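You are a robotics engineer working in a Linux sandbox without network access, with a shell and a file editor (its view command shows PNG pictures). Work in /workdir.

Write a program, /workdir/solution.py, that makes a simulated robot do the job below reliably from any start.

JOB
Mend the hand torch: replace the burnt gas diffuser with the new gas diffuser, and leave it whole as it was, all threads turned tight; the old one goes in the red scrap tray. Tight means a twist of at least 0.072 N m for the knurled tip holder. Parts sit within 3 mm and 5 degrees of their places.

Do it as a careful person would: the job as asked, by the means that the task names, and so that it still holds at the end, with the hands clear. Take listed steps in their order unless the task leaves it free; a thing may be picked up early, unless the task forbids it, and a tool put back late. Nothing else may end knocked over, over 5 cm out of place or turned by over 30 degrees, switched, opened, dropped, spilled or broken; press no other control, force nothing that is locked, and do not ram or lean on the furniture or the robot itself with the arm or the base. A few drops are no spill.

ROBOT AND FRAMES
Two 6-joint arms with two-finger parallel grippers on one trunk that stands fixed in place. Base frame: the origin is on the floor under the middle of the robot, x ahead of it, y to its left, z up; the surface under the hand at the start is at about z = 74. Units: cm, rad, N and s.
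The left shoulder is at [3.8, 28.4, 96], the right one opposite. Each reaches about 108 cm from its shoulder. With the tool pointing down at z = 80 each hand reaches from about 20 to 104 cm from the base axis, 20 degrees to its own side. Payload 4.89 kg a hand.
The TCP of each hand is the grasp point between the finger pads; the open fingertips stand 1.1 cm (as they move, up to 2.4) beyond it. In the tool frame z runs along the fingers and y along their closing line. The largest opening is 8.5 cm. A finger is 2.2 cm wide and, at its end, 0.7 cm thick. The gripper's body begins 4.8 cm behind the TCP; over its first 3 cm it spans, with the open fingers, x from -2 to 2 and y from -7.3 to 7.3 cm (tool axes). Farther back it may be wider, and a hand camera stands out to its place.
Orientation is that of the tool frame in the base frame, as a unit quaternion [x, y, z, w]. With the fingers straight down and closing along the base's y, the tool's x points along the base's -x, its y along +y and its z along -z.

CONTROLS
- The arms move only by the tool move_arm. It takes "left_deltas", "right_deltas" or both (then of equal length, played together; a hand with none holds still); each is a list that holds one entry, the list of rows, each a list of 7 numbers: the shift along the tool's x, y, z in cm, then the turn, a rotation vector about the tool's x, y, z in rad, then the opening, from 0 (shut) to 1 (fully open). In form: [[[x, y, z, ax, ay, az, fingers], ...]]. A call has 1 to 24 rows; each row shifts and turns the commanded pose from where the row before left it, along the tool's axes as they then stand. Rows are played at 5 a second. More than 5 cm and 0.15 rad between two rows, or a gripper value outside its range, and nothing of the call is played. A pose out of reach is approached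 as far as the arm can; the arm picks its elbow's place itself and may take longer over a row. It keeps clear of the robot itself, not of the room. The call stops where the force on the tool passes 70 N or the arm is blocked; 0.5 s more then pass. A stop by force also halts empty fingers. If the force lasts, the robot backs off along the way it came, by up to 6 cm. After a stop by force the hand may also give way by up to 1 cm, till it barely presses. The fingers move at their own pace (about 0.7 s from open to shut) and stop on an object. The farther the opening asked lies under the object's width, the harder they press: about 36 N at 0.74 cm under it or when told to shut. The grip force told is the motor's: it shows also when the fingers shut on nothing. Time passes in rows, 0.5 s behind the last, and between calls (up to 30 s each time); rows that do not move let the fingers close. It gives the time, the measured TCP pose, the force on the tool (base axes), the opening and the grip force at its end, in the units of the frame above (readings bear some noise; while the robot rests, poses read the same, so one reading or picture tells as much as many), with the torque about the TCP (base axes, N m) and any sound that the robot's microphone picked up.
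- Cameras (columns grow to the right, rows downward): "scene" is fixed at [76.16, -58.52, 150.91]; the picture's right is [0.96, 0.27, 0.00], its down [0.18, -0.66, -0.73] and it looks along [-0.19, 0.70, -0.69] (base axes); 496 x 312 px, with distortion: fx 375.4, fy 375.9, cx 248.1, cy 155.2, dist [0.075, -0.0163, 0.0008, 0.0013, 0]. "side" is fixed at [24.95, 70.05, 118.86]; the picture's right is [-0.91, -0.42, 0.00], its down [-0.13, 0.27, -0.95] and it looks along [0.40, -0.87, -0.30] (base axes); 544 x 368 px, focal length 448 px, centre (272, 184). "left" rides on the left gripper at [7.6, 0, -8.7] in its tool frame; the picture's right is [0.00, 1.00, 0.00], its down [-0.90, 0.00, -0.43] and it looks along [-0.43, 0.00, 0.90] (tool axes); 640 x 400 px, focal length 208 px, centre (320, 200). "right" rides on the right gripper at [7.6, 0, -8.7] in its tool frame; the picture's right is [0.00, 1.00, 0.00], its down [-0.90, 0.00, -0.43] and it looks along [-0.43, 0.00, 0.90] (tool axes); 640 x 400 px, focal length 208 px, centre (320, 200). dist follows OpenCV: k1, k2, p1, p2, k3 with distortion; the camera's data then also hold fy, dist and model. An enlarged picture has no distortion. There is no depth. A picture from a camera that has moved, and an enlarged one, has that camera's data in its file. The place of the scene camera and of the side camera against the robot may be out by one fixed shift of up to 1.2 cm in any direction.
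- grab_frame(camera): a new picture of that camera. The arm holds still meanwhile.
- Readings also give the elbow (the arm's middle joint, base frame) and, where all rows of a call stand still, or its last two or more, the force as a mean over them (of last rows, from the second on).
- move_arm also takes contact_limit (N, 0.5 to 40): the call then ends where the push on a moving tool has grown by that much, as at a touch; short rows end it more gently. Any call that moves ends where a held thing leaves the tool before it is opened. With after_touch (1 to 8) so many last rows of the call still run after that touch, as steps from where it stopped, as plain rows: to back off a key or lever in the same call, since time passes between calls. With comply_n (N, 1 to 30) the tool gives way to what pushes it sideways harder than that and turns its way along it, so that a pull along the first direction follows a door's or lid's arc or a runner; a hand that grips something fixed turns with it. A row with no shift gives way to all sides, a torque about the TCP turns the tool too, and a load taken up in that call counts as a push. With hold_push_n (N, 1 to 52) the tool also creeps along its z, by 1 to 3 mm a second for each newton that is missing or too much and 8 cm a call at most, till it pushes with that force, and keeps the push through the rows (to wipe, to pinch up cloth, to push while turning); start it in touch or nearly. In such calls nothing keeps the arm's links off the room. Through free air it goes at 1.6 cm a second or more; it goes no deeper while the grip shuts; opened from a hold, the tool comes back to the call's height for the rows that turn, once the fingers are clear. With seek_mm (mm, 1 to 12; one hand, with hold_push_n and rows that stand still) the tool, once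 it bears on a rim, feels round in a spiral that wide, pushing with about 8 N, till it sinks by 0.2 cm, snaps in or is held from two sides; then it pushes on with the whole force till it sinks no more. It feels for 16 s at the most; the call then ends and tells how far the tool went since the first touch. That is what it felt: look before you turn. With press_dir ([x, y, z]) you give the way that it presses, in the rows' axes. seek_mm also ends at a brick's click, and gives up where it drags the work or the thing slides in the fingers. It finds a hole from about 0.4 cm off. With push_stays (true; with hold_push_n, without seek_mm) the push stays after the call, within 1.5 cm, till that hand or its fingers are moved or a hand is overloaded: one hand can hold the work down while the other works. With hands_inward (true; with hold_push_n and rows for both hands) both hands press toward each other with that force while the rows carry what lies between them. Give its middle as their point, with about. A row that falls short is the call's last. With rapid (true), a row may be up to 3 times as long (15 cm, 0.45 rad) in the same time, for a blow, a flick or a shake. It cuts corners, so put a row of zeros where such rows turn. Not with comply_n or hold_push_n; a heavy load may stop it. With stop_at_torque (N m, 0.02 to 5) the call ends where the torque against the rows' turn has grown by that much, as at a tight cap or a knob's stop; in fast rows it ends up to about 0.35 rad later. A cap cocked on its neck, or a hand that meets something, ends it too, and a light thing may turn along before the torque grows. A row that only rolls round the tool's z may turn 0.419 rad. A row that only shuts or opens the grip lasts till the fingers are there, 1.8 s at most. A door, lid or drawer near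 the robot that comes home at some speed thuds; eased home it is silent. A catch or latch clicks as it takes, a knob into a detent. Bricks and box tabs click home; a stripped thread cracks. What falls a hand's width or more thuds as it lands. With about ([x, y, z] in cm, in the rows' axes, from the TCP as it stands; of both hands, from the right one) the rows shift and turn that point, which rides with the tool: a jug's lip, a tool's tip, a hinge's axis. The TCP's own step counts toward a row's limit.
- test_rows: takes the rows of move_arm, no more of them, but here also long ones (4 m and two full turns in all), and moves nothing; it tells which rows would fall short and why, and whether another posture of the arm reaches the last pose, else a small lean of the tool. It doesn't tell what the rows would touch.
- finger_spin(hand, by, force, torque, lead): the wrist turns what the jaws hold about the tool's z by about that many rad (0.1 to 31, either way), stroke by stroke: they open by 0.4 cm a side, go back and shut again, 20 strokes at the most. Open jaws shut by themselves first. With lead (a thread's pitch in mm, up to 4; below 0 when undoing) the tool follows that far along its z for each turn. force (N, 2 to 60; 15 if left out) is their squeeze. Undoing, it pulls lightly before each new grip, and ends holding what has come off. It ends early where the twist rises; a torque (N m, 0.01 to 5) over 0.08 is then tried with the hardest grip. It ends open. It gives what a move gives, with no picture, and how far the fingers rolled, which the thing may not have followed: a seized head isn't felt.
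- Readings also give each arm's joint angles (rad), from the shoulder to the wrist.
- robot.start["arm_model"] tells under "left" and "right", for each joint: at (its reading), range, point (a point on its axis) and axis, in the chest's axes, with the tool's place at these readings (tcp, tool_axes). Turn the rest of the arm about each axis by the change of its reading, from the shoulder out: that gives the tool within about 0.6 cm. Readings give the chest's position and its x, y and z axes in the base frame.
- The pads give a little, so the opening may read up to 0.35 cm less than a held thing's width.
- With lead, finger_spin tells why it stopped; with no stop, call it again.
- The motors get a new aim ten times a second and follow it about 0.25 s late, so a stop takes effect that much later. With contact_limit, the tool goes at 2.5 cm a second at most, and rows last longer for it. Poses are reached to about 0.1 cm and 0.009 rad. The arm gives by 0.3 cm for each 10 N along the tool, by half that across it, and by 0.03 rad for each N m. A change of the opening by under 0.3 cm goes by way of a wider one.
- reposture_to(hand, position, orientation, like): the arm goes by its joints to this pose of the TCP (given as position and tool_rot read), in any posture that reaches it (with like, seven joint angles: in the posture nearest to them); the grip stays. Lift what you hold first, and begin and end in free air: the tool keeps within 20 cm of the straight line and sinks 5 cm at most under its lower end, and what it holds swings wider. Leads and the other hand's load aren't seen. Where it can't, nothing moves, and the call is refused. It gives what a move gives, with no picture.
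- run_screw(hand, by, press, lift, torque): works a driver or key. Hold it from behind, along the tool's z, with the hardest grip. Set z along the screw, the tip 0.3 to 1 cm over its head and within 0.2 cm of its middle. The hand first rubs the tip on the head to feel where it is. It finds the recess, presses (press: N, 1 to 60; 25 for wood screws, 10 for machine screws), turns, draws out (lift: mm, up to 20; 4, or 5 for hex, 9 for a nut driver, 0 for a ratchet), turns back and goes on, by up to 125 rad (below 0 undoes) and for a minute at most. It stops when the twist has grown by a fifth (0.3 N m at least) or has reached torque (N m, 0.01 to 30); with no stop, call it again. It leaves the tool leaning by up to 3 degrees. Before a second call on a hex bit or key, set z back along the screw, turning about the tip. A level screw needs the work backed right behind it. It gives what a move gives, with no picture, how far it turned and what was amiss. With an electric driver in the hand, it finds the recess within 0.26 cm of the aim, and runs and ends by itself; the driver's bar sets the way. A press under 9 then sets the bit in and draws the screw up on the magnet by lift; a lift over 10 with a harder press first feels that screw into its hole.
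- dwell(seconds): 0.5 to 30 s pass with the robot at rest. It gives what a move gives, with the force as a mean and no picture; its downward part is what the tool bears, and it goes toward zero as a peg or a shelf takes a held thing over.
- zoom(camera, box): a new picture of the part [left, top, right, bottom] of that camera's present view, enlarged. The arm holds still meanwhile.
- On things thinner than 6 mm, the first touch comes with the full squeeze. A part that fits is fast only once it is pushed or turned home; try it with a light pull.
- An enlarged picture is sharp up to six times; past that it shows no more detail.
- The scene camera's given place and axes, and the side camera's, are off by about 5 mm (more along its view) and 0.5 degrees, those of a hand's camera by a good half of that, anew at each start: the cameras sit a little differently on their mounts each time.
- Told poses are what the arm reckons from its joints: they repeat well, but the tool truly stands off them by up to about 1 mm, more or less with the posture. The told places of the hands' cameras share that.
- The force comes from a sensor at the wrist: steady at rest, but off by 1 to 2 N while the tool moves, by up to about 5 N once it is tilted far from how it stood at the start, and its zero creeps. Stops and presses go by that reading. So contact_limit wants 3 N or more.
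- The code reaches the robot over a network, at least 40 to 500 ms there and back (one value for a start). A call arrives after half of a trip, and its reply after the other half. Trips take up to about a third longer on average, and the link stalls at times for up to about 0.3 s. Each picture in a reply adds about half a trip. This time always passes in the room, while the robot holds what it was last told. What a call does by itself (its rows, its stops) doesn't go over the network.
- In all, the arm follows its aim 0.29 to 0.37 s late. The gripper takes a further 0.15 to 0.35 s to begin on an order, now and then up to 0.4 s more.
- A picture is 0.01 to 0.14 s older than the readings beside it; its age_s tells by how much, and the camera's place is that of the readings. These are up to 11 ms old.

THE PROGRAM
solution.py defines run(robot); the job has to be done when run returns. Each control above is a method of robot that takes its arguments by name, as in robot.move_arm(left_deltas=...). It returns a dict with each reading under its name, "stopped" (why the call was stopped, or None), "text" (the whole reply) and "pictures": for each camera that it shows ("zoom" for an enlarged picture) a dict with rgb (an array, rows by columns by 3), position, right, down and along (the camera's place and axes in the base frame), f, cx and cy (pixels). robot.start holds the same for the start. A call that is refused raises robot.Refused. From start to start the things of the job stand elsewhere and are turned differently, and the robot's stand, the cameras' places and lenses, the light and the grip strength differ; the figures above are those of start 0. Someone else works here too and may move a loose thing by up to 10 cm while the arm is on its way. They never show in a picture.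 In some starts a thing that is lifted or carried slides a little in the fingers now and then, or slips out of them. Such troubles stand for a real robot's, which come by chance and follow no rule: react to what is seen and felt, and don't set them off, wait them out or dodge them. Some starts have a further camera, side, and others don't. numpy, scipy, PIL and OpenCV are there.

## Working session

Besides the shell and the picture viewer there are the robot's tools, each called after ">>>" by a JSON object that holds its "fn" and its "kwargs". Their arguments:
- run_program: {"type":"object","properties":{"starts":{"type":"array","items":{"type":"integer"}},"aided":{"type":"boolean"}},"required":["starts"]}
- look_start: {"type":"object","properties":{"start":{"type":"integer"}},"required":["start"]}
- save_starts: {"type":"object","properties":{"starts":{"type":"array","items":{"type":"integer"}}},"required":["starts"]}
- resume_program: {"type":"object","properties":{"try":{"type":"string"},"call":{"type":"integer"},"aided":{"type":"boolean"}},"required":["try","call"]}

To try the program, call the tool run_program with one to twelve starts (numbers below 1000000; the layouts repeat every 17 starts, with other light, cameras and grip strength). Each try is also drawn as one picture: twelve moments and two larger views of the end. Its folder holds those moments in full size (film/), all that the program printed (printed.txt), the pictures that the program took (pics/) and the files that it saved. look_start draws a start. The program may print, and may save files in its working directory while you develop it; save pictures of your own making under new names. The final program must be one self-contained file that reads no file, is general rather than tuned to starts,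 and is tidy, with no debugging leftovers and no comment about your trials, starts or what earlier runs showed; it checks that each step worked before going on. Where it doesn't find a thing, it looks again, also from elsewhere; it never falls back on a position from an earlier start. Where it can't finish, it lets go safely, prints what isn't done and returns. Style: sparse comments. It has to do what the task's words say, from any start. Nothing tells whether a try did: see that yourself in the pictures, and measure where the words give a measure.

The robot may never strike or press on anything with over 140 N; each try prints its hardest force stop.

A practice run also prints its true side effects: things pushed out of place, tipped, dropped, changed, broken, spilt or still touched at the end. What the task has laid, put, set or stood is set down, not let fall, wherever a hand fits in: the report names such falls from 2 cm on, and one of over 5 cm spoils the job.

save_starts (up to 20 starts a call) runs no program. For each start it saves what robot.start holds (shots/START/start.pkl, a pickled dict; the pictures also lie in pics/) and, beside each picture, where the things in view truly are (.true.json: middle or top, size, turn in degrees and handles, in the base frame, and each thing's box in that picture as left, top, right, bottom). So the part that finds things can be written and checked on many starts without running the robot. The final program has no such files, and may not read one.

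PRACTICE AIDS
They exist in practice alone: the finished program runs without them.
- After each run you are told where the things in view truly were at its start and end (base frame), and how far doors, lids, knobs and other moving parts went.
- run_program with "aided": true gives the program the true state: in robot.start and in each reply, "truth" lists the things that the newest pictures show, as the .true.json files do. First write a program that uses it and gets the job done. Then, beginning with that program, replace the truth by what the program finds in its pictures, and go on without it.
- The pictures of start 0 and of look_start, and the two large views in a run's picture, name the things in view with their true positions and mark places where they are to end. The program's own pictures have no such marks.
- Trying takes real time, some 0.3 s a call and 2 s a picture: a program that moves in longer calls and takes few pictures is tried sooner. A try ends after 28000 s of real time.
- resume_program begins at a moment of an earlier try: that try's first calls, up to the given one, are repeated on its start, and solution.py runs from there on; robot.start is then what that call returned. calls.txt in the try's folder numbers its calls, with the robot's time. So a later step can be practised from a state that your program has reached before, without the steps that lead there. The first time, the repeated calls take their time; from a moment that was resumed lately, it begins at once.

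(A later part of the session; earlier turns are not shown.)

>>> {"fn": "run_program", "kwargs": {"starts": [800,801,802,803,804,805,806,807,808,809,810,811]}}

```text
start 800: the program ran to its end; ended at 624 s after 202 calls; force stops 0; side effects: none; picture: runs/041_start800/film.png
truly, at the start (base frame, cm): new gas diffuser middle [65.5, -0.9, 75.0], turned 8.0 degrees; gas shroud middle [60.5, -5.0, 89.2], turned -90.0 degrees; red scrap tray top [48.7, 7.0, 74.4], turned -90.0 degrees; scrap tray middle [48.7, 7.0, 75.2], turned -90.0 degrees; leaflet middle [79.8, 0.5, 87.3], turned -92.0 degrees
truly, at the end (base frame, cm): new gas diffuser middle [60.5, -5.1, 87.8], turned 9.0 degrees; gas shroud middle [60.5, -5.0, 89.2], turned -89.0 degrees; burnt gas diffuser middle [48.4, 7.2, 75.4], turned -90.0 degrees; red scrap tray top [48.7, 7.0, 74.4], turned -90.0 degrees
The torch is mended.

start 801: the program ran to its end; ended at 624 s after 219 calls; force stops 0; side effects: none; picture: runs/041_start801/film.png
truly, at the start (base frame, cm): new gas diffuser middle [65.0, -10.9, 75.0], turned -100.0 degrees; gas shroud middle [70.5, -5.0, 89.2], turned -90.0 degrees; red scrap tray top [58.7, 7.0, 74.4], turned -90.0 degrees
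truly, at the end (base frame, cm): new gas diffuser middle [70.4, -5.0, 87.8], turned -101.0 degrees; gas shroud middle [70.5, -5.0, 89.2], turned -91.0 degrees; burnt gas diffuser middle [58.5, 7.2, 75.4], turned -76.0 degrees; red scrap tray top [58.7, 7.0, 74.4], turned -90.0 degrees
Trouble: the fingers missed the new gas diffuser.
The torch is mended.

start 802: the program ran to its end; ended at 617 s after 211 calls; force stops 0; side effects: none; picture: runs/041_start802/film.png
truly, at the start (base frame, cm): new gas diffuser middle [71.6, -10.8, 74.9], turned -179.0 degrees; gas shroud middle [70.5, -5.0, 89.2], turned -90.0 degrees; red scrap tray top [58.7, 7.0, 74.4], turned -90.0 degrees; scrap tray middle [58.7, 7.0, 75.2], turned -90.0 degrees
truly, at the end (base frame, cm): new gas diffuser middle [70.5, -5.0, 87.8], turned 67.0 degrees; gas shroud middle [70.5, -5.0, 89.2], turned -91.0 degrees; burnt gas diffuser middle [58.7, 7.0, 75.4], turned -90.0 degrees; red scrap tray top [58.7, 7.0, 74.4], turned -90.0 degrees
The torch is mended.

start 803: the program ran to its end; ended at 566 s after 199 calls; force stops 0; side effects: none; picture: runs/041_start803/film.png
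truly, at the start (base frame, cm): new gas diffuser middle [57.5, -6.1, 75.0], turned -170.0 degrees; gas shroud middle [60.5, 0.0, 89.2], turned -90.0 degrees; red scrap tray top [41.5, -12.7, 74.4], turned 91.0 degrees
truly, at the end (base frame, cm): new gas diffuser middle [60.5, -0.1, 87.8], turned -95.0 degrees; gas shroud middle [60.5, 0.0, 89.2], turned -90.0 degrees; burnt gas diffuser middle [41.1, -12.7, 75.4], turned -90.0 degrees; red scrap tray top [41.5, -12.7, 74.4], turned 91.0 degrees; scrap tray middle [41.5, -12.7, 75.2], turned 91.0 degrees
The torch is mended.

start 804: the program ran to its end; ended at 566 s after 195 calls; force stops 0; side effects: none; picture: runs/041_start804/film.png
truly, at the start (base frame, cm): new gas diffuser middle [67.6, -15.2, 75.0], turned -165.0 degrees; gas shroud middle [65.5, -5.0, 89.2], turned -90.0 degrees; red scrap tray top [53.7, 7.0, 74.4], turned -90.0 degrees; scrap tray middle [53.7, 7.0, 75.2], turned -90.0 degrees
truly, at the end (base frame, cm): new gas diffuser middle [65.5, -5.1, 87.8], turned -164.0 degrees; gas shroud middle [65.5, -5.0, 89.2], turned -90.0 degrees; burnt gas diffuser middle [53.4, 7.0, 75.4], turned -108.0 degrees; red scrap tray top [53.7, 7.0, 74.4], turned -90.0 degrees
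The torch is mended.

start 805: the program ran to its end; ended at 591 s after 193 calls; force stops 0; side effects: none; picture: runs/041_start805/film.png
truly, at the start (base frame, cm): new gas diffuser middle [78.8, -1.4, 75.0], turned 164.0 degrees; gas shroud middle [70.5, -5.0, 89.2], turned -90.0 degrees; red scrap tray top [58.7, 7.0, 74.4], turned -90.0 degrees
truly, at the end (base frame, cm): new gas diffuser middle [70.5, -5.0, 87.8], turned -159.0 degrees; gas shroud middle [70.5, -5.0, 89.2], turned -89.0 degrees; burnt gas diffuser middle [58.4, 7.1, 75.4], turned -90.0 degrees; red scrap tray top [58.7, 7.0, 74.4], turned -90.0 degrees
The torch is mended.

start 806: the program ran to its end; ended at 606 s after 187 calls; force stops 0; side effects: none; picture: runs/041_start806/film.png
truly, at the start (base frame, cm): new gas diffuser middle [63.9, -13.6, 75.8], turned 28.0 degrees; gas shroud middle [75.5, 0.0, 89.2], turned -90.0 degrees; red scrap tray top [63.7, 12.0, 74.4], turned -90.0 degrees; scrap tray middle [63.7, 12.0, 75.2], turned -90.0 degrees
truly, at the end (base frame, cm): new gas diffuser middle [75.5, 0.0, 87.8], turned 42.0 degrees; gas shroud middle [75.5, 0.0, 89.2], turned -90.0 degrees; burnt gas diffuser middle [63.5, 12.0, 75.4], turned -90.0 degrees; red scrap tray top [63.7, 12.0, 74.4], turned -90.0 degrees
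The torch is mended.

start 807: the program ran to its end; ended at 624 s after 201 calls; force stops 0; side effects: none; picture: runs/041_start807/film.png
truly, at the start (base frame, cm): new gas diffuser middle [80.6, -13.4, 75.0], turned -159.0 degrees; gas shroud middle [70.5, 0.0, 89.2], turned -90.0 degrees; red scrap tray top [58.7, 12.0, 74.4], turned -90.0 degrees
truly, at the end (base frame, cm): new gas diffuser middle [70.5, 0.0, 87.8], turned -158.0 degrees; gas shroud middle [70.5, 0.0, 89.2], turned -90.0 degrees; burnt gas diffuser middle [58.4, 12.1, 75.4], turned -75.0 degrees; red scrap tray top [58.7, 12.0, 74.4], turned -90.0 degrees
The torch is mended.

start 808: the program ran to its end; ended at 586 s after 203 calls; force stops 0; side effects: none; picture: runs/041_start808/film.png
truly, at the start (base frame, cm): new gas diffuser middle [48.1, -23.1, 75.0], turned 2.0 degrees; gas shroud middle [60.5, 0.0, 89.2], turned -90.0 degrees; red scrap tray top [48.7, 12.0, 74.4], turned -90.0 degrees
truly, at the end (base frame, cm): new gas diffuser middle [60.5, 0.0, 87.8], turned 4.0 degrees; gas shroud middle [60.5, 0.0, 89.2], turned -90.0 degrees; burnt gas diffuser middle [48.5, 12.0, 75.4], turned -90.0 degrees; red scrap tray top [48.7, 12.0, 74.4], turned -90.0 degrees; leaflet middle [79.1, -16.7, 87.3], turned -94.0 degrees
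The torch is mended.

start 809: the program ran to its end; ended at 547 s after 205 calls; force stops 0; side effects: none; picture: runs/041_start809/film.png
truly, at the start (base frame, cm): new gas diffuser middle [45.0, -0.8, 75.0], turned -167.0 degrees; gas shroud middle [65.5, -5.0, 89.2], turned -90.0 degrees; red scrap tray top [53.7, 7.0, 74.4], turned -90.0 degrees; scrap tray middle [53.7, 7.0, 75.2], turned -90.0 degrees
truly, at the end (base frame, cm): new gas diffuser middle [65.5, -5.0, 87.8], turned -166.0 degrees; knurled tip holder middle [65.5, -5.0, 90.9], turned -103.0 degrees; gas shroud middle [65.5, -5.0, 89.2], turned -72.0 degrees; burnt gas diffuser middle [53.5, 7.0, 75.4], turned -91.0 degrees; red scrap tray top [53.7, 7.0, 74.4], turned -90.0 degrees; leaflet middle [80.7, -13.9, 87.3], turned -91.0 degrees
The torch is mended.

start 810: the program ran to its end; ended at 621 s after 194 calls; force stops 0; side effects: none; picture: runs/041_start810/film.png
truly, at the start (base frame, cm): new gas diffuser middle [60.0, -15.9, 75.0], turned 90.0 degrees; gas shroud middle [75.5, 0.0, 89.2], turned -90.0 degrees; red scrap tray top [63.7, 12.0, 74.4], turned -90.0 degrees
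truly, at the end (base frame, cm): new gas diffuser middle [75.5, 0.0, 87.8], turned 89.0 degrees; gas shroud middle [75.5, 0.0, 89.2], turned -90.0 degrees; burnt gas diffuser middle [63.6, 12.0, 75.4], turned -90.0 degrees; red scrap tray top [63.7, 12.0, 74.4], turned -90.0 degrees
The torch is mended.

start 811: the program ran to its end; ended at 589 s after 195 calls; force stops 0; side effects: none; picture: runs/041_start811/film.png
truly, at the start (base frame, cm): new gas diffuser middle [76.9, -7.2, 75.0], turned 116.0 degrees; gas shroud middle [75.5, 0.0, 89.2], turned -90.0 degrees; red scrap tray top [63.7, 12.0, 74.4], turned -90.0 degrees; scrap tray middle [63.7, 12.0, 75.2], turned -90.0 degrees
truly, at the end (base frame, cm): new gas diffuser middle [75.4, 0.0, 87.8], turned 57.0 degrees; gas shroud middle [75.5, 0.0, 89.2], turned -90.0 degrees; burnt gas diffuser middle [63.4, 12.0, 75.4], turned -90.0 degrees; red scrap tray top [63.7, 12.0, 74.4], turned -90.0 degrees
The torch is mended.
```

View /workdir/runs/041_start809/film.png

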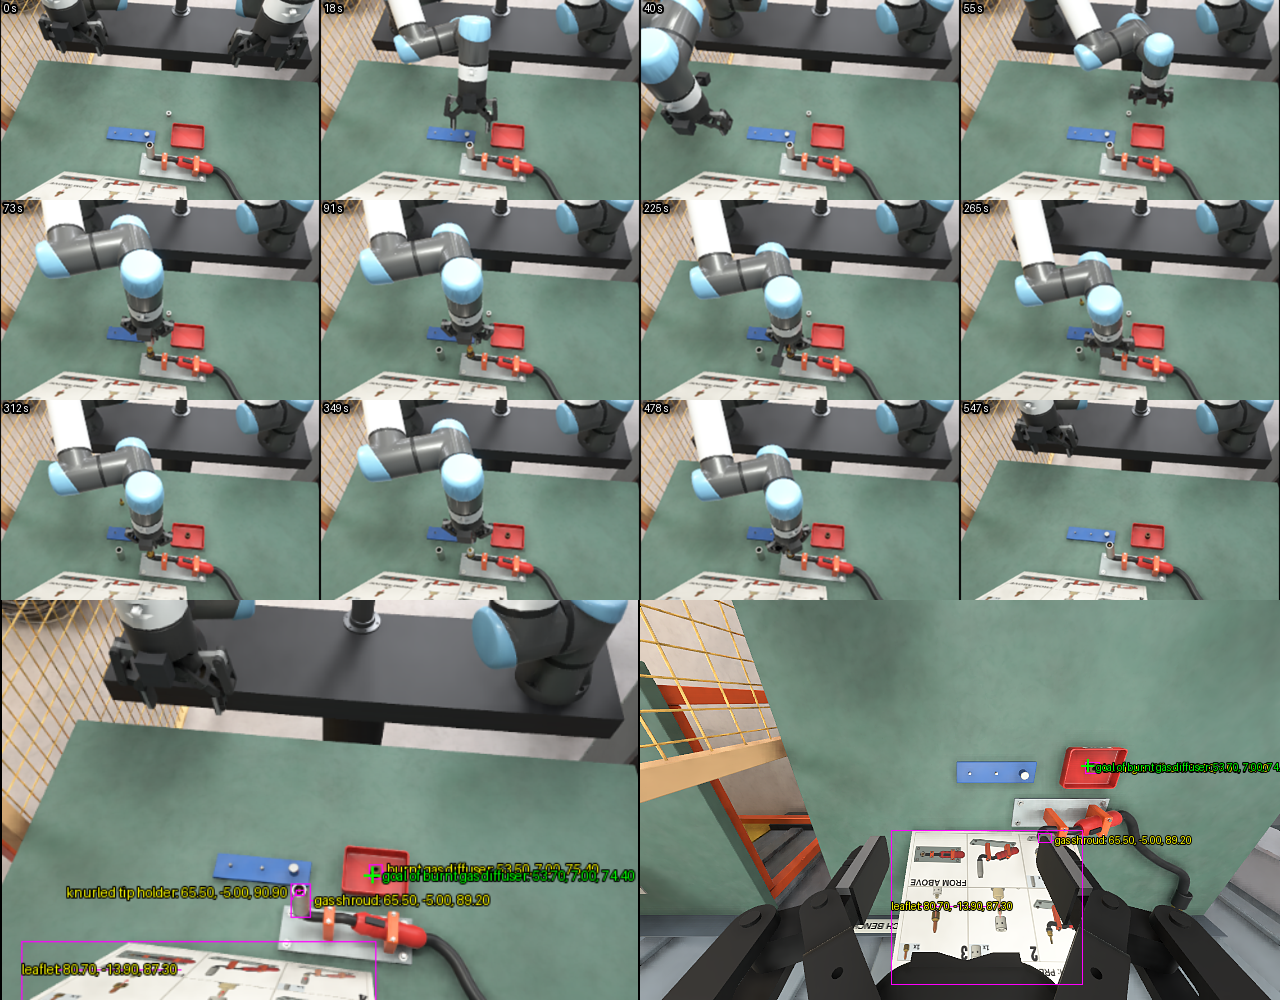

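View /workdir/runs/041_start801/film.png

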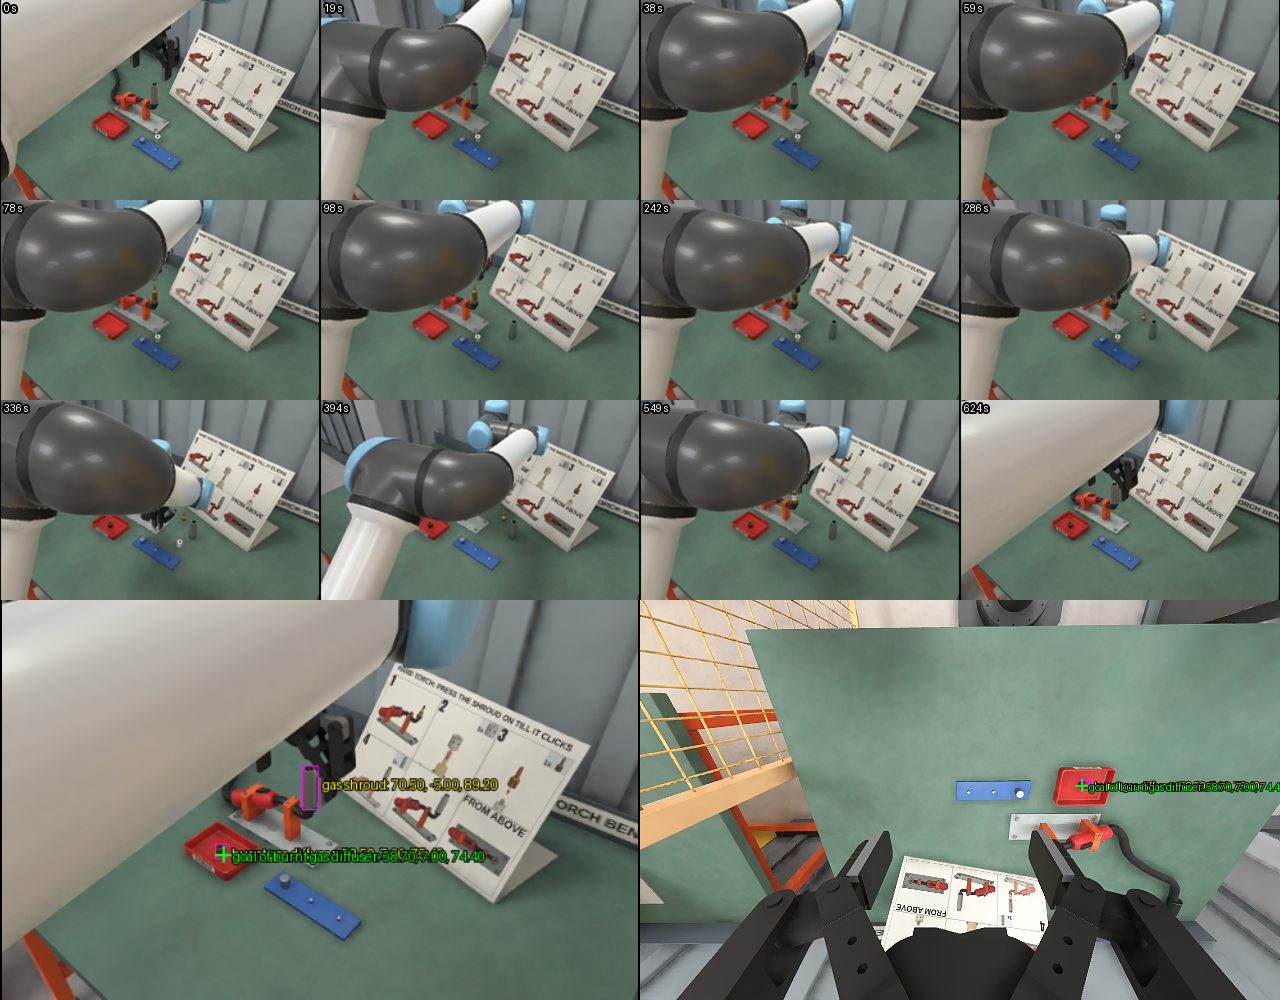

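```bash
cd /workdir/runs; ls 041_start801; for d in 041_start8*; do echo "== $d"; grep -n -i -E 'finger_spin' $d/calls.txt | cut -c1-260; done | head -80
```

```text
calls.txt
film
film.png
pics
printed.txt
solution.py
== 041_start800
59:59 179.4 s finger_spin
60:60 238.5 s finger_spin
157:157 491.4 s finger_spin
158:158 537.5 s finger_spin
== 041_start801
63:63 181.9 s finger_spin
64:64 242.4 s finger_spin
177:177 503.0 s finger_spin
178:178 549.3 s finger_spin
== 041_start802
62:62 179.2 s finger_spin
63:63 237.7 s finger_spin
167:167 495.3 s finger_spin
168:168 540.4 s finger_spin
== 041_start803
63:63 175.4 s finger_spin
64:64 233.4 s finger_spin
155:155 444.5 s finger_spin
156:156 490.8 s finger_spin
== 041_start804
55:55 164.5 s finger_spin
56:56 225.6 s finger_spin
153:153 449.5 s finger_spin
154:154 495.8 s finger_spin
== 041_start805
58:58 177.0 s finger_spin
59:59 236.9 s finger_spin
151:151 466.6 s finger_spin
152:152 513.5 s finger_spin
== 041_start806
51:51 175.4 s finger_spin
52:52 234.4 s finger_spin
142:142 471.6 s finger_spin
143:143 518.0 s finger_spin
== 041_start807
63:63 189.8 s finger_spin
64:64 248.5 s finger_spin
159:159 495.0 s finger_spin
160:160 540.7 s finger_spin
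== 041_start808
59:59 174.2 s finger_spin
60:60 234.7 s finger_spin
158:158 462.1 s finger_spin
159:159 509.6 s finger_spin
== 041_start809
62:62 167.2 s finger_spin
63:63 225.2 s finger_spin
160:160 432.2 s finger_spin
161:161 477.9 s finger_spin
== 041_start810
55:55 182.1 s finger_spin
56:56 240.2 s finger_spin
151:151 489.7 s finger_spin
152:152 534.4 s finger_spin
== 041_start811
58:58 177.0 s finger_spin
59:59 236.9 s finger_spin
150:150 460.6 s finger_spin
151:151 507.2 s finger_spin
```

>>> {"fn": "run_program", "kwargs": {"starts": [24812,24813,24814,24815,24816,24817,24818,24819,24820,24821,24822,24823]}}

```text
start 24812: the program ran to its end; ended at 608 s after 202 calls; force stops 0; side effects: none; picture: runs/042_start24812/film.png
truly, at the start (base frame, cm): new gas diffuser middle [48.1, -23.1, 75.0], turned 2.0 degrees; gas shroud middle [60.5, 0.0, 89.2], turned -90.0 degrees; red scrap tray top [48.7, 12.0, 74.4], turned -90.0 degrees; scrap tray middle [48.7, 12.0, 75.2], turned -90.0 degrees
truly, at the end (base frame, cm): new gas diffuser middle [60.5, -0.1, 87.8], turned 2.0 degrees; gas shroud middle [60.5, 0.0, 89.2], turned -90.0 degrees; burnt gas diffuser middle [48.5, 11.8, 75.4], turned -74.0 degrees; red scrap tray top [48.7, 12.0, 74.4], turned -90.0 degrees; leaflet middle [79.1, -16.7, 87.3], turned -94.0 degrees
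The torch is mended.

start 24813: the program ran to its end; ended at 651 s after 202 calls; force stops 0; side effects: none; picture: runs/042_start24813/film.png
truly, at the start (base frame, cm): new gas diffuser middle [45.0, -0.8, 75.0], turned -167.0 degrees; gas shroud middle [65.5, -5.0, 89.2], turned -90.0 degrees; red scrap tray top [53.7, 7.0, 74.4], turned -90.0 degrees; scrap tray middle [53.7, 7.0, 75.2], turned -90.0 degrees
truly, at the end (base frame, cm): new gas diffuser middle [65.5, -5.1, 87.8], turned -151.0 degrees; gas shroud middle [65.5, -5.0, 89.2], turned -112.0 degrees; burnt gas diffuser middle [53.6, 6.9, 75.4], turned -90.0 degrees; red scrap tray top [53.7, 7.0, 74.4], turned -90.0 degrees; leaflet middle [80.7, -13.9, 87.3], turned -91.0 degrees
The torch is mended.

start 24814: the program ran to its end; ended at 623 s after 216 calls; force stops 0; side effects: none; picture: runs/042_start24814/film.png
truly, at the start (base frame, cm): new gas diffuser middle [60.0, -15.9, 75.0], turned 90.0 degrees; gas shroud middle [75.5, 0.0, 89.2], turned -90.0 degrees; red scrap tray top [63.7, 12.0, 74.4], turned -90.0 degrees
truly, at the end (base frame, cm): new gas diffuser middle [75.5, 0.0, 87.8], turned 70.0 degrees; gas shroud middle [75.5, 0.0, 89.2], turned -90.0 degrees; burnt gas diffuser middle [63.6, 11.8, 75.4], turned -89.0 degrees; red scrap tray top [63.7, 12.0, 74.4], turned -90.0 degrees
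Trouble: the new gas diffuser slipped out of the fingers.
The torch is mended.

start 24815: the program ran to its end; ended at 610 s after 195 calls; force stops 0; side effects: none; picture: runs/042_start24815/film.png
truly, at the start (base frame, cm): new gas diffuser middle [76.9, -7.2, 75.0], turned 116.0 degrees; gas shroud middle [75.5, 0.0, 89.2], turned -90.0 degrees; red scrap tray top [63.7, 12.0, 74.4], turned -90.0 degrees; scrap tray middle [63.7, 12.0, 75.2], turned -90.0 degrees
truly, at the end (base frame, cm): new gas diffuser middle [75.5, 0.0, 87.8], turned 68.0 degrees; gas shroud middle [75.5, 0.0, 89.2], turned -97.0 degrees; burnt gas diffuser middle [63.7, 12.2, 75.4], turned -89.0 degrees; red scrap tray top [63.7, 12.0, 74.4], turned -90.0 degrees
The torch is mended.

start 24816: the program ran to its end; ended at 623 s after 203 calls; force stops 0; side effects: none; picture: runs/042_start24816/film.png
truly, at the start (base frame, cm): new gas diffuser middle [54.0, -11.5, 75.8], turned 93.0 degrees; gas shroud middle [65.5, -5.0, 89.2], turned -90.0 degrees; red scrap tray top [53.7, 7.0, 74.4], turned -90.0 degrees; scrap tray middle [53.7, 7.0, 75.2], turned -90.0 degrees
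truly, at the end (base frame, cm): new gas diffuser middle [65.5, -5.1, 87.8], turned 94.0 degrees; gas shroud middle [65.5, -5.0, 89.2], turned -91.0 degrees; burnt gas diffuser middle [53.5, 7.0, 75.4], turned -90.0 degrees; red scrap tray top [53.7, 7.0, 74.4], turned -90.0 degrees
The torch is mended.

start 24817: the program ran to its end; ended at 551 s after 191 calls; force stops 0; side effects: none; picture: runs/042_start24817/film.png
truly, at the start (base frame, cm): new gas diffuser middle [69.8, -6.4, 75.0], turned 33.0 degrees; gas shroud middle [60.5, -5.0, 89.2], turned -90.0 degrees; red scrap tray top [48.7, 7.0, 74.4], turned -90.0 degrees
truly, at the end (base frame, cm): new gas diffuser middle [60.5, -5.0, 87.8], turned 3.0 degrees; gas shroud middle [60.5, -5.0, 89.2], turned -89.0 degrees; burnt gas diffuser middle [48.4, 7.1, 75.4], turned -90.0 degrees; red scrap tray top [48.7, 7.0, 74.4], turned -90.0 degrees
The torch is mended.

start 24818: the program ran to its end; ended at 565 s after 195 calls; force stops 0; side effects: none; picture: runs/042_start24818/film.png
truly, at the start (base frame, cm): new gas diffuser middle [48.3, -38.0, 75.0], turned 174.0 degrees; gas shroud middle [65.5, -10.0, 89.2], turned -90.0 degrees; red scrap tray top [53.7, 2.0, 74.4], turned -90.0 degrees; scrap tray middle [53.7, 2.0, 75.2], turned -90.0 degrees
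truly, at the end (base frame, cm): new gas diffuser middle [65.5, -10.1, 87.8], turned 174.0 degrees; gas shroud middle [65.5, -10.0, 89.2], turned -89.0 degrees; burnt gas diffuser middle [53.6, 2.0, 75.4], turned -90.0 degrees; red scrap tray top [53.7, 2.0, 74.4], turned -90.0 degrees; scrap tray middle [53.7, 2.0, 75.2], turned -90.0 degrees
The torch is mended.

start 24819: the program ran to its end; ended at 604 s after 202 calls; force stops 0; side effects: none; picture: runs/042_start24819/film.png
truly, at the start (base frame, cm): new gas diffuser middle [39.4, -14.0, 75.0], turned -146.0 degrees; gas shroud middle [60.5, 0.0, 89.2], turned -90.0 degrees; red scrap tray top [48.7, 12.0, 74.4], turned -90.0 degrees
truly, at the end (base frame, cm): new gas diffuser middle [60.5, -0.1, 87.8], turned -146.0 degrees; gas shroud middle [60.5, 0.0, 89.2], turned -90.0 degrees; burnt gas diffuser middle [48.5, 12.0, 75.4], turned -90.0 degrees; red scrap tray top [48.7, 12.0, 74.4], turned -90.0 degrees
The torch is mended.

start 24820: the program ran to its end; ended at 721 s after 250 calls; force stops 0; side effects: none; picture: runs/042_start24820/film.png
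truly, at the start (base frame, cm): new gas diffuser middle [63.3, -9.5, 75.0], turned -172.0 degrees; gas shroud middle [65.5, 0.0, 89.2], turned -90.0 degrees; red scrap tray top [53.7, 12.0, 74.4], turned -90.0 degrees; scrap tray middle [53.7, 12.0, 75.2], turned -90.0 degrees
truly, at the end (base frame, cm): new gas diffuser middle [65.5, 0.0, 87.8], turned 172.0 degrees; gas shroud middle [65.5, 0.0, 89.2], turned -72.0 degrees; burnt gas diffuser middle [53.5, 12.2, 75.4], turned -106.0 degrees; red scrap tray top [53.7, 12.0, 74.4], turned -90.0 degrees
Trouble: the gas shroud slipped out of the fingers.
Trouble: the gas shroud slipped out of the fingers.
The torch is mended.

start 24821: the program ran to its end; ended at 670 s after 223 calls; force stops 0; side effects: none; picture: runs/042_start24821/film.png
truly, at the start (base frame, cm): new gas diffuser middle [65.5, -1.0, 75.0], turned 8.0 degrees; gas shroud middle [60.5, -5.0, 89.2], turned -90.0 degrees; red scrap tray top [48.7, 7.0, 74.4], turned -90.0 degrees
truly, at the end (base frame, cm): new gas diffuser middle [60.5, -5.1, 87.8], turned 9.0 degrees; gas shroud middle [60.5, -5.0, 89.2], turned -89.0 degrees; burnt gas diffuser middle [48.4, 6.8, 75.3], turned 90.0 degrees; red scrap tray top [48.7, 7.0, 74.4], turned -90.0 degrees
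Trouble: the burnt gas diffuser slipped out of the fingers.
The torch is mended.

start 24822: the program ran to its end; ended at 586 s after 198 calls; force stops 0; side effects: none; picture: runs/042_start24822/film.png
truly, at the start (base frame, cm): new gas diffuser middle [65.0, -10.9, 75.0], turned -100.0 degrees; gas shroud middle [70.5, -5.0, 89.2], turned -90.0 degrees; red scrap tray top [58.7, 7.0, 74.4], turned -90.0 degrees; scrap tray middle [58.7, 7.0, 75.2], turned -90.0 degrees
truly, at the end (base frame, cm): new gas diffuser middle [70.5, -5.1, 87.8], turned -115.0 degrees; gas shroud middle [70.5, -5.0, 89.2], turned -89.0 degrees; burnt gas diffuser middle [58.5, 7.0, 75.4], turned -90.0 degrees; red scrap tray top [58.7, 7.0, 74.4], turned -90.0 degrees
The torch is mended.

start 24823: the program ran to its end; ended at 657 s after 218 calls; force stops 0; side effects: none; picture: runs/042_start24823/film.png
truly, at the start (base frame, cm): new gas diffuser middle [71.6, -10.8, 74.9], turned -179.0 degrees; gas shroud middle [70.5, -5.0, 89.2], turned -90.0 degrees; red scrap tray top [58.7, 7.0, 74.4], turned -90.0 degrees
truly, at the end (base frame, cm): new gas diffuser middle [70.5, -5.1, 87.8], turned 67.0 degrees; gas shroud middle [70.5, -5.0, 89.2], turned -89.0 degrees; burnt gas diffuser middle [58.5, 7.0, 75.4], turned -90.0 degrees; red scrap tray top [58.7, 7.0, 74.4], turned -90.0 degrees
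The torch is mended.
```

```bash
cd /workdir/runs; for d in 041_start* 042_start*; do echo "$d spins=$(grep -c finger_spin $d/calls.txt) same=$(cmp -s $d/solution.py ../solution.py && echo yes || echo NO) $(tr '\n' ' ' < $d/printed.txt | cut -c1-170)"; done; md5sum ../solution.py
```

```text
041_start800 spins=4 same=yes The torch is mended. 
041_start801 spins=4 same=yes Trouble: the fingers missed the new gas diffuser. The torch is mended. 
041_start802 spins=4 same=yes The torch is mended. 
041_start803 spins=4 same=yes The torch is mended. 
041_start804 spins=4 same=yes The torch is mended. 
041_start805 spins=4 same=yes The torch is mended. 
041_start806 spins=4 same=yes The torch is mended. 
041_start807 spins=4 same=yes The torch is mended. 
041_start808 spins=4 same=yes The torch is mended. 
041_start809 spins=4 same=yes The torch is mended. 
041_start810 spins=4 same=yes The torch is mended. 
041_start811 spins=4 same=yes The torch is mended. 
042_start24812 spins=4 same=yes The torch is mended. 
042_start24813 spins=4 same=yes The torch is mended. 
042_start24814 spins=4 same=yes Trouble: the new gas diffuser slipped out of the fingers. The torch is mended. 
042_start24815 spins=4 same=yes The torch is mended. 
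042_start24816 spins=4 same=yes The torch is mended. 
042_start24817 spins=4 same=yes The torch is mended. 
042_start24818 spins=4 same=yes The torch is mended. 
042_start24819 spins=4 same=yes The torch is mended. 
042_start24820 spins=4 same=yes Trouble: the gas shroud slipped out of the fingers. Trouble: the gas shroud slipped out of the fingers. The torch is mended. 
042_start24821 spins=4 same=yes Trouble: the burnt gas diffuser slipped out of the fingers. The torch is mended. 
042_start24822 spins=4 same=yes The torch is mended. 
042_start24823 spins=4 same=yes The torch is mended. 
a27397789162b6115c20f6af55eaa1c1  ../solution.py
```

View /workdir/runs/042_start24820/film.png

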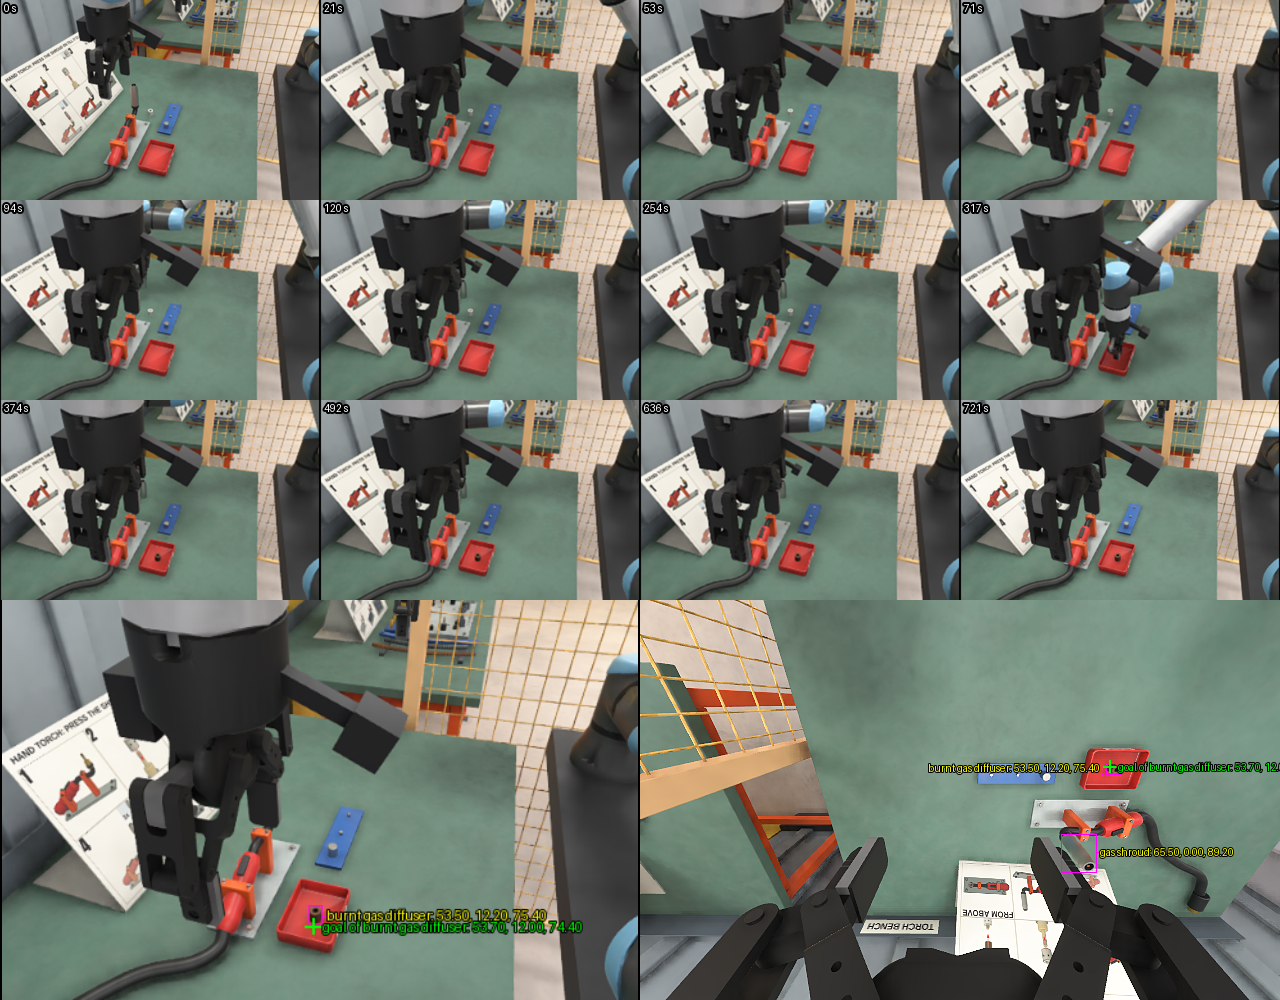

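View /workdir/runs/042_start24821/film.png

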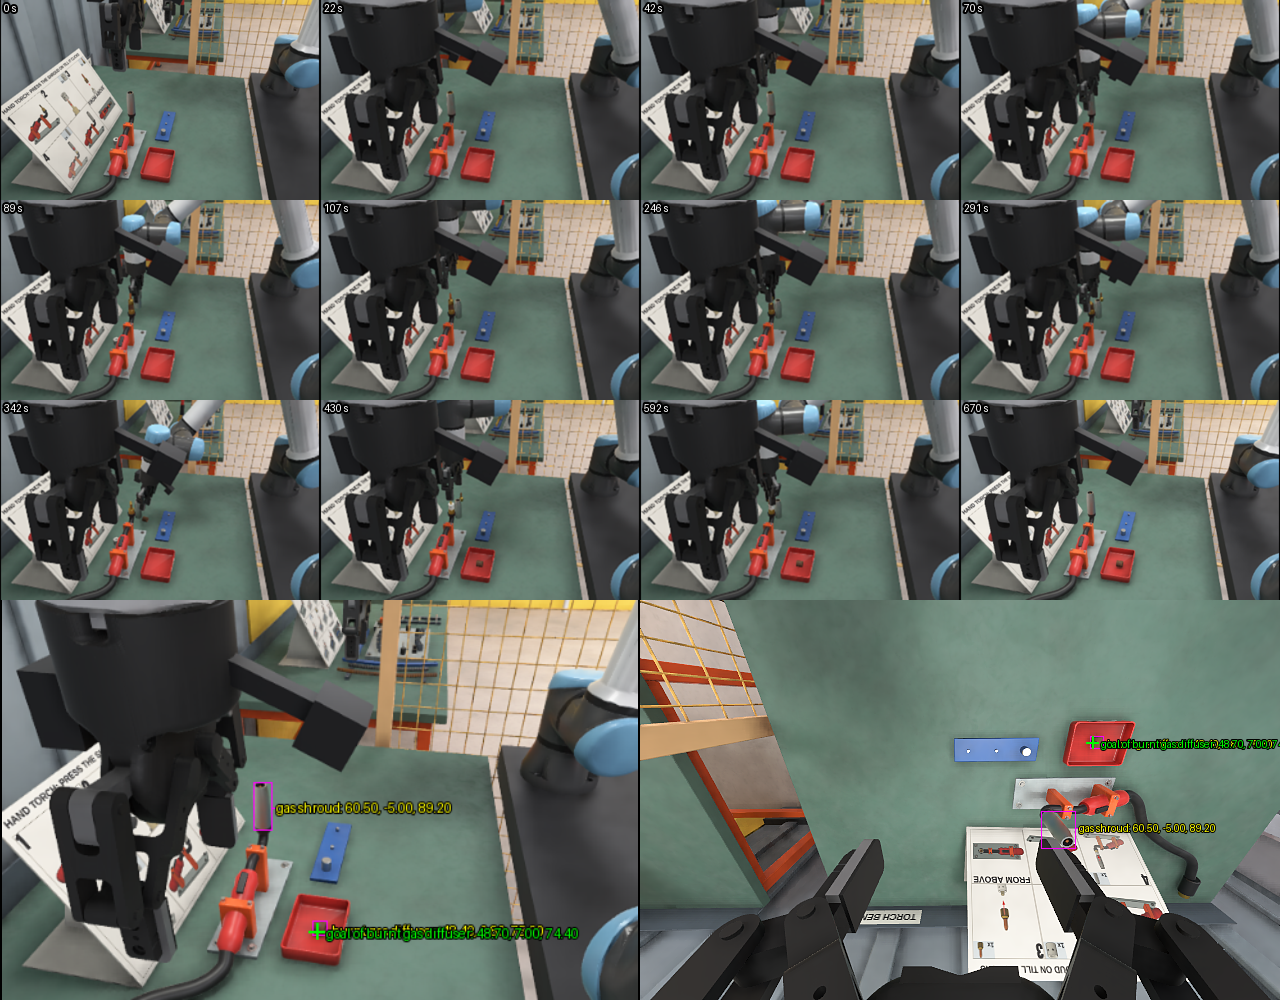

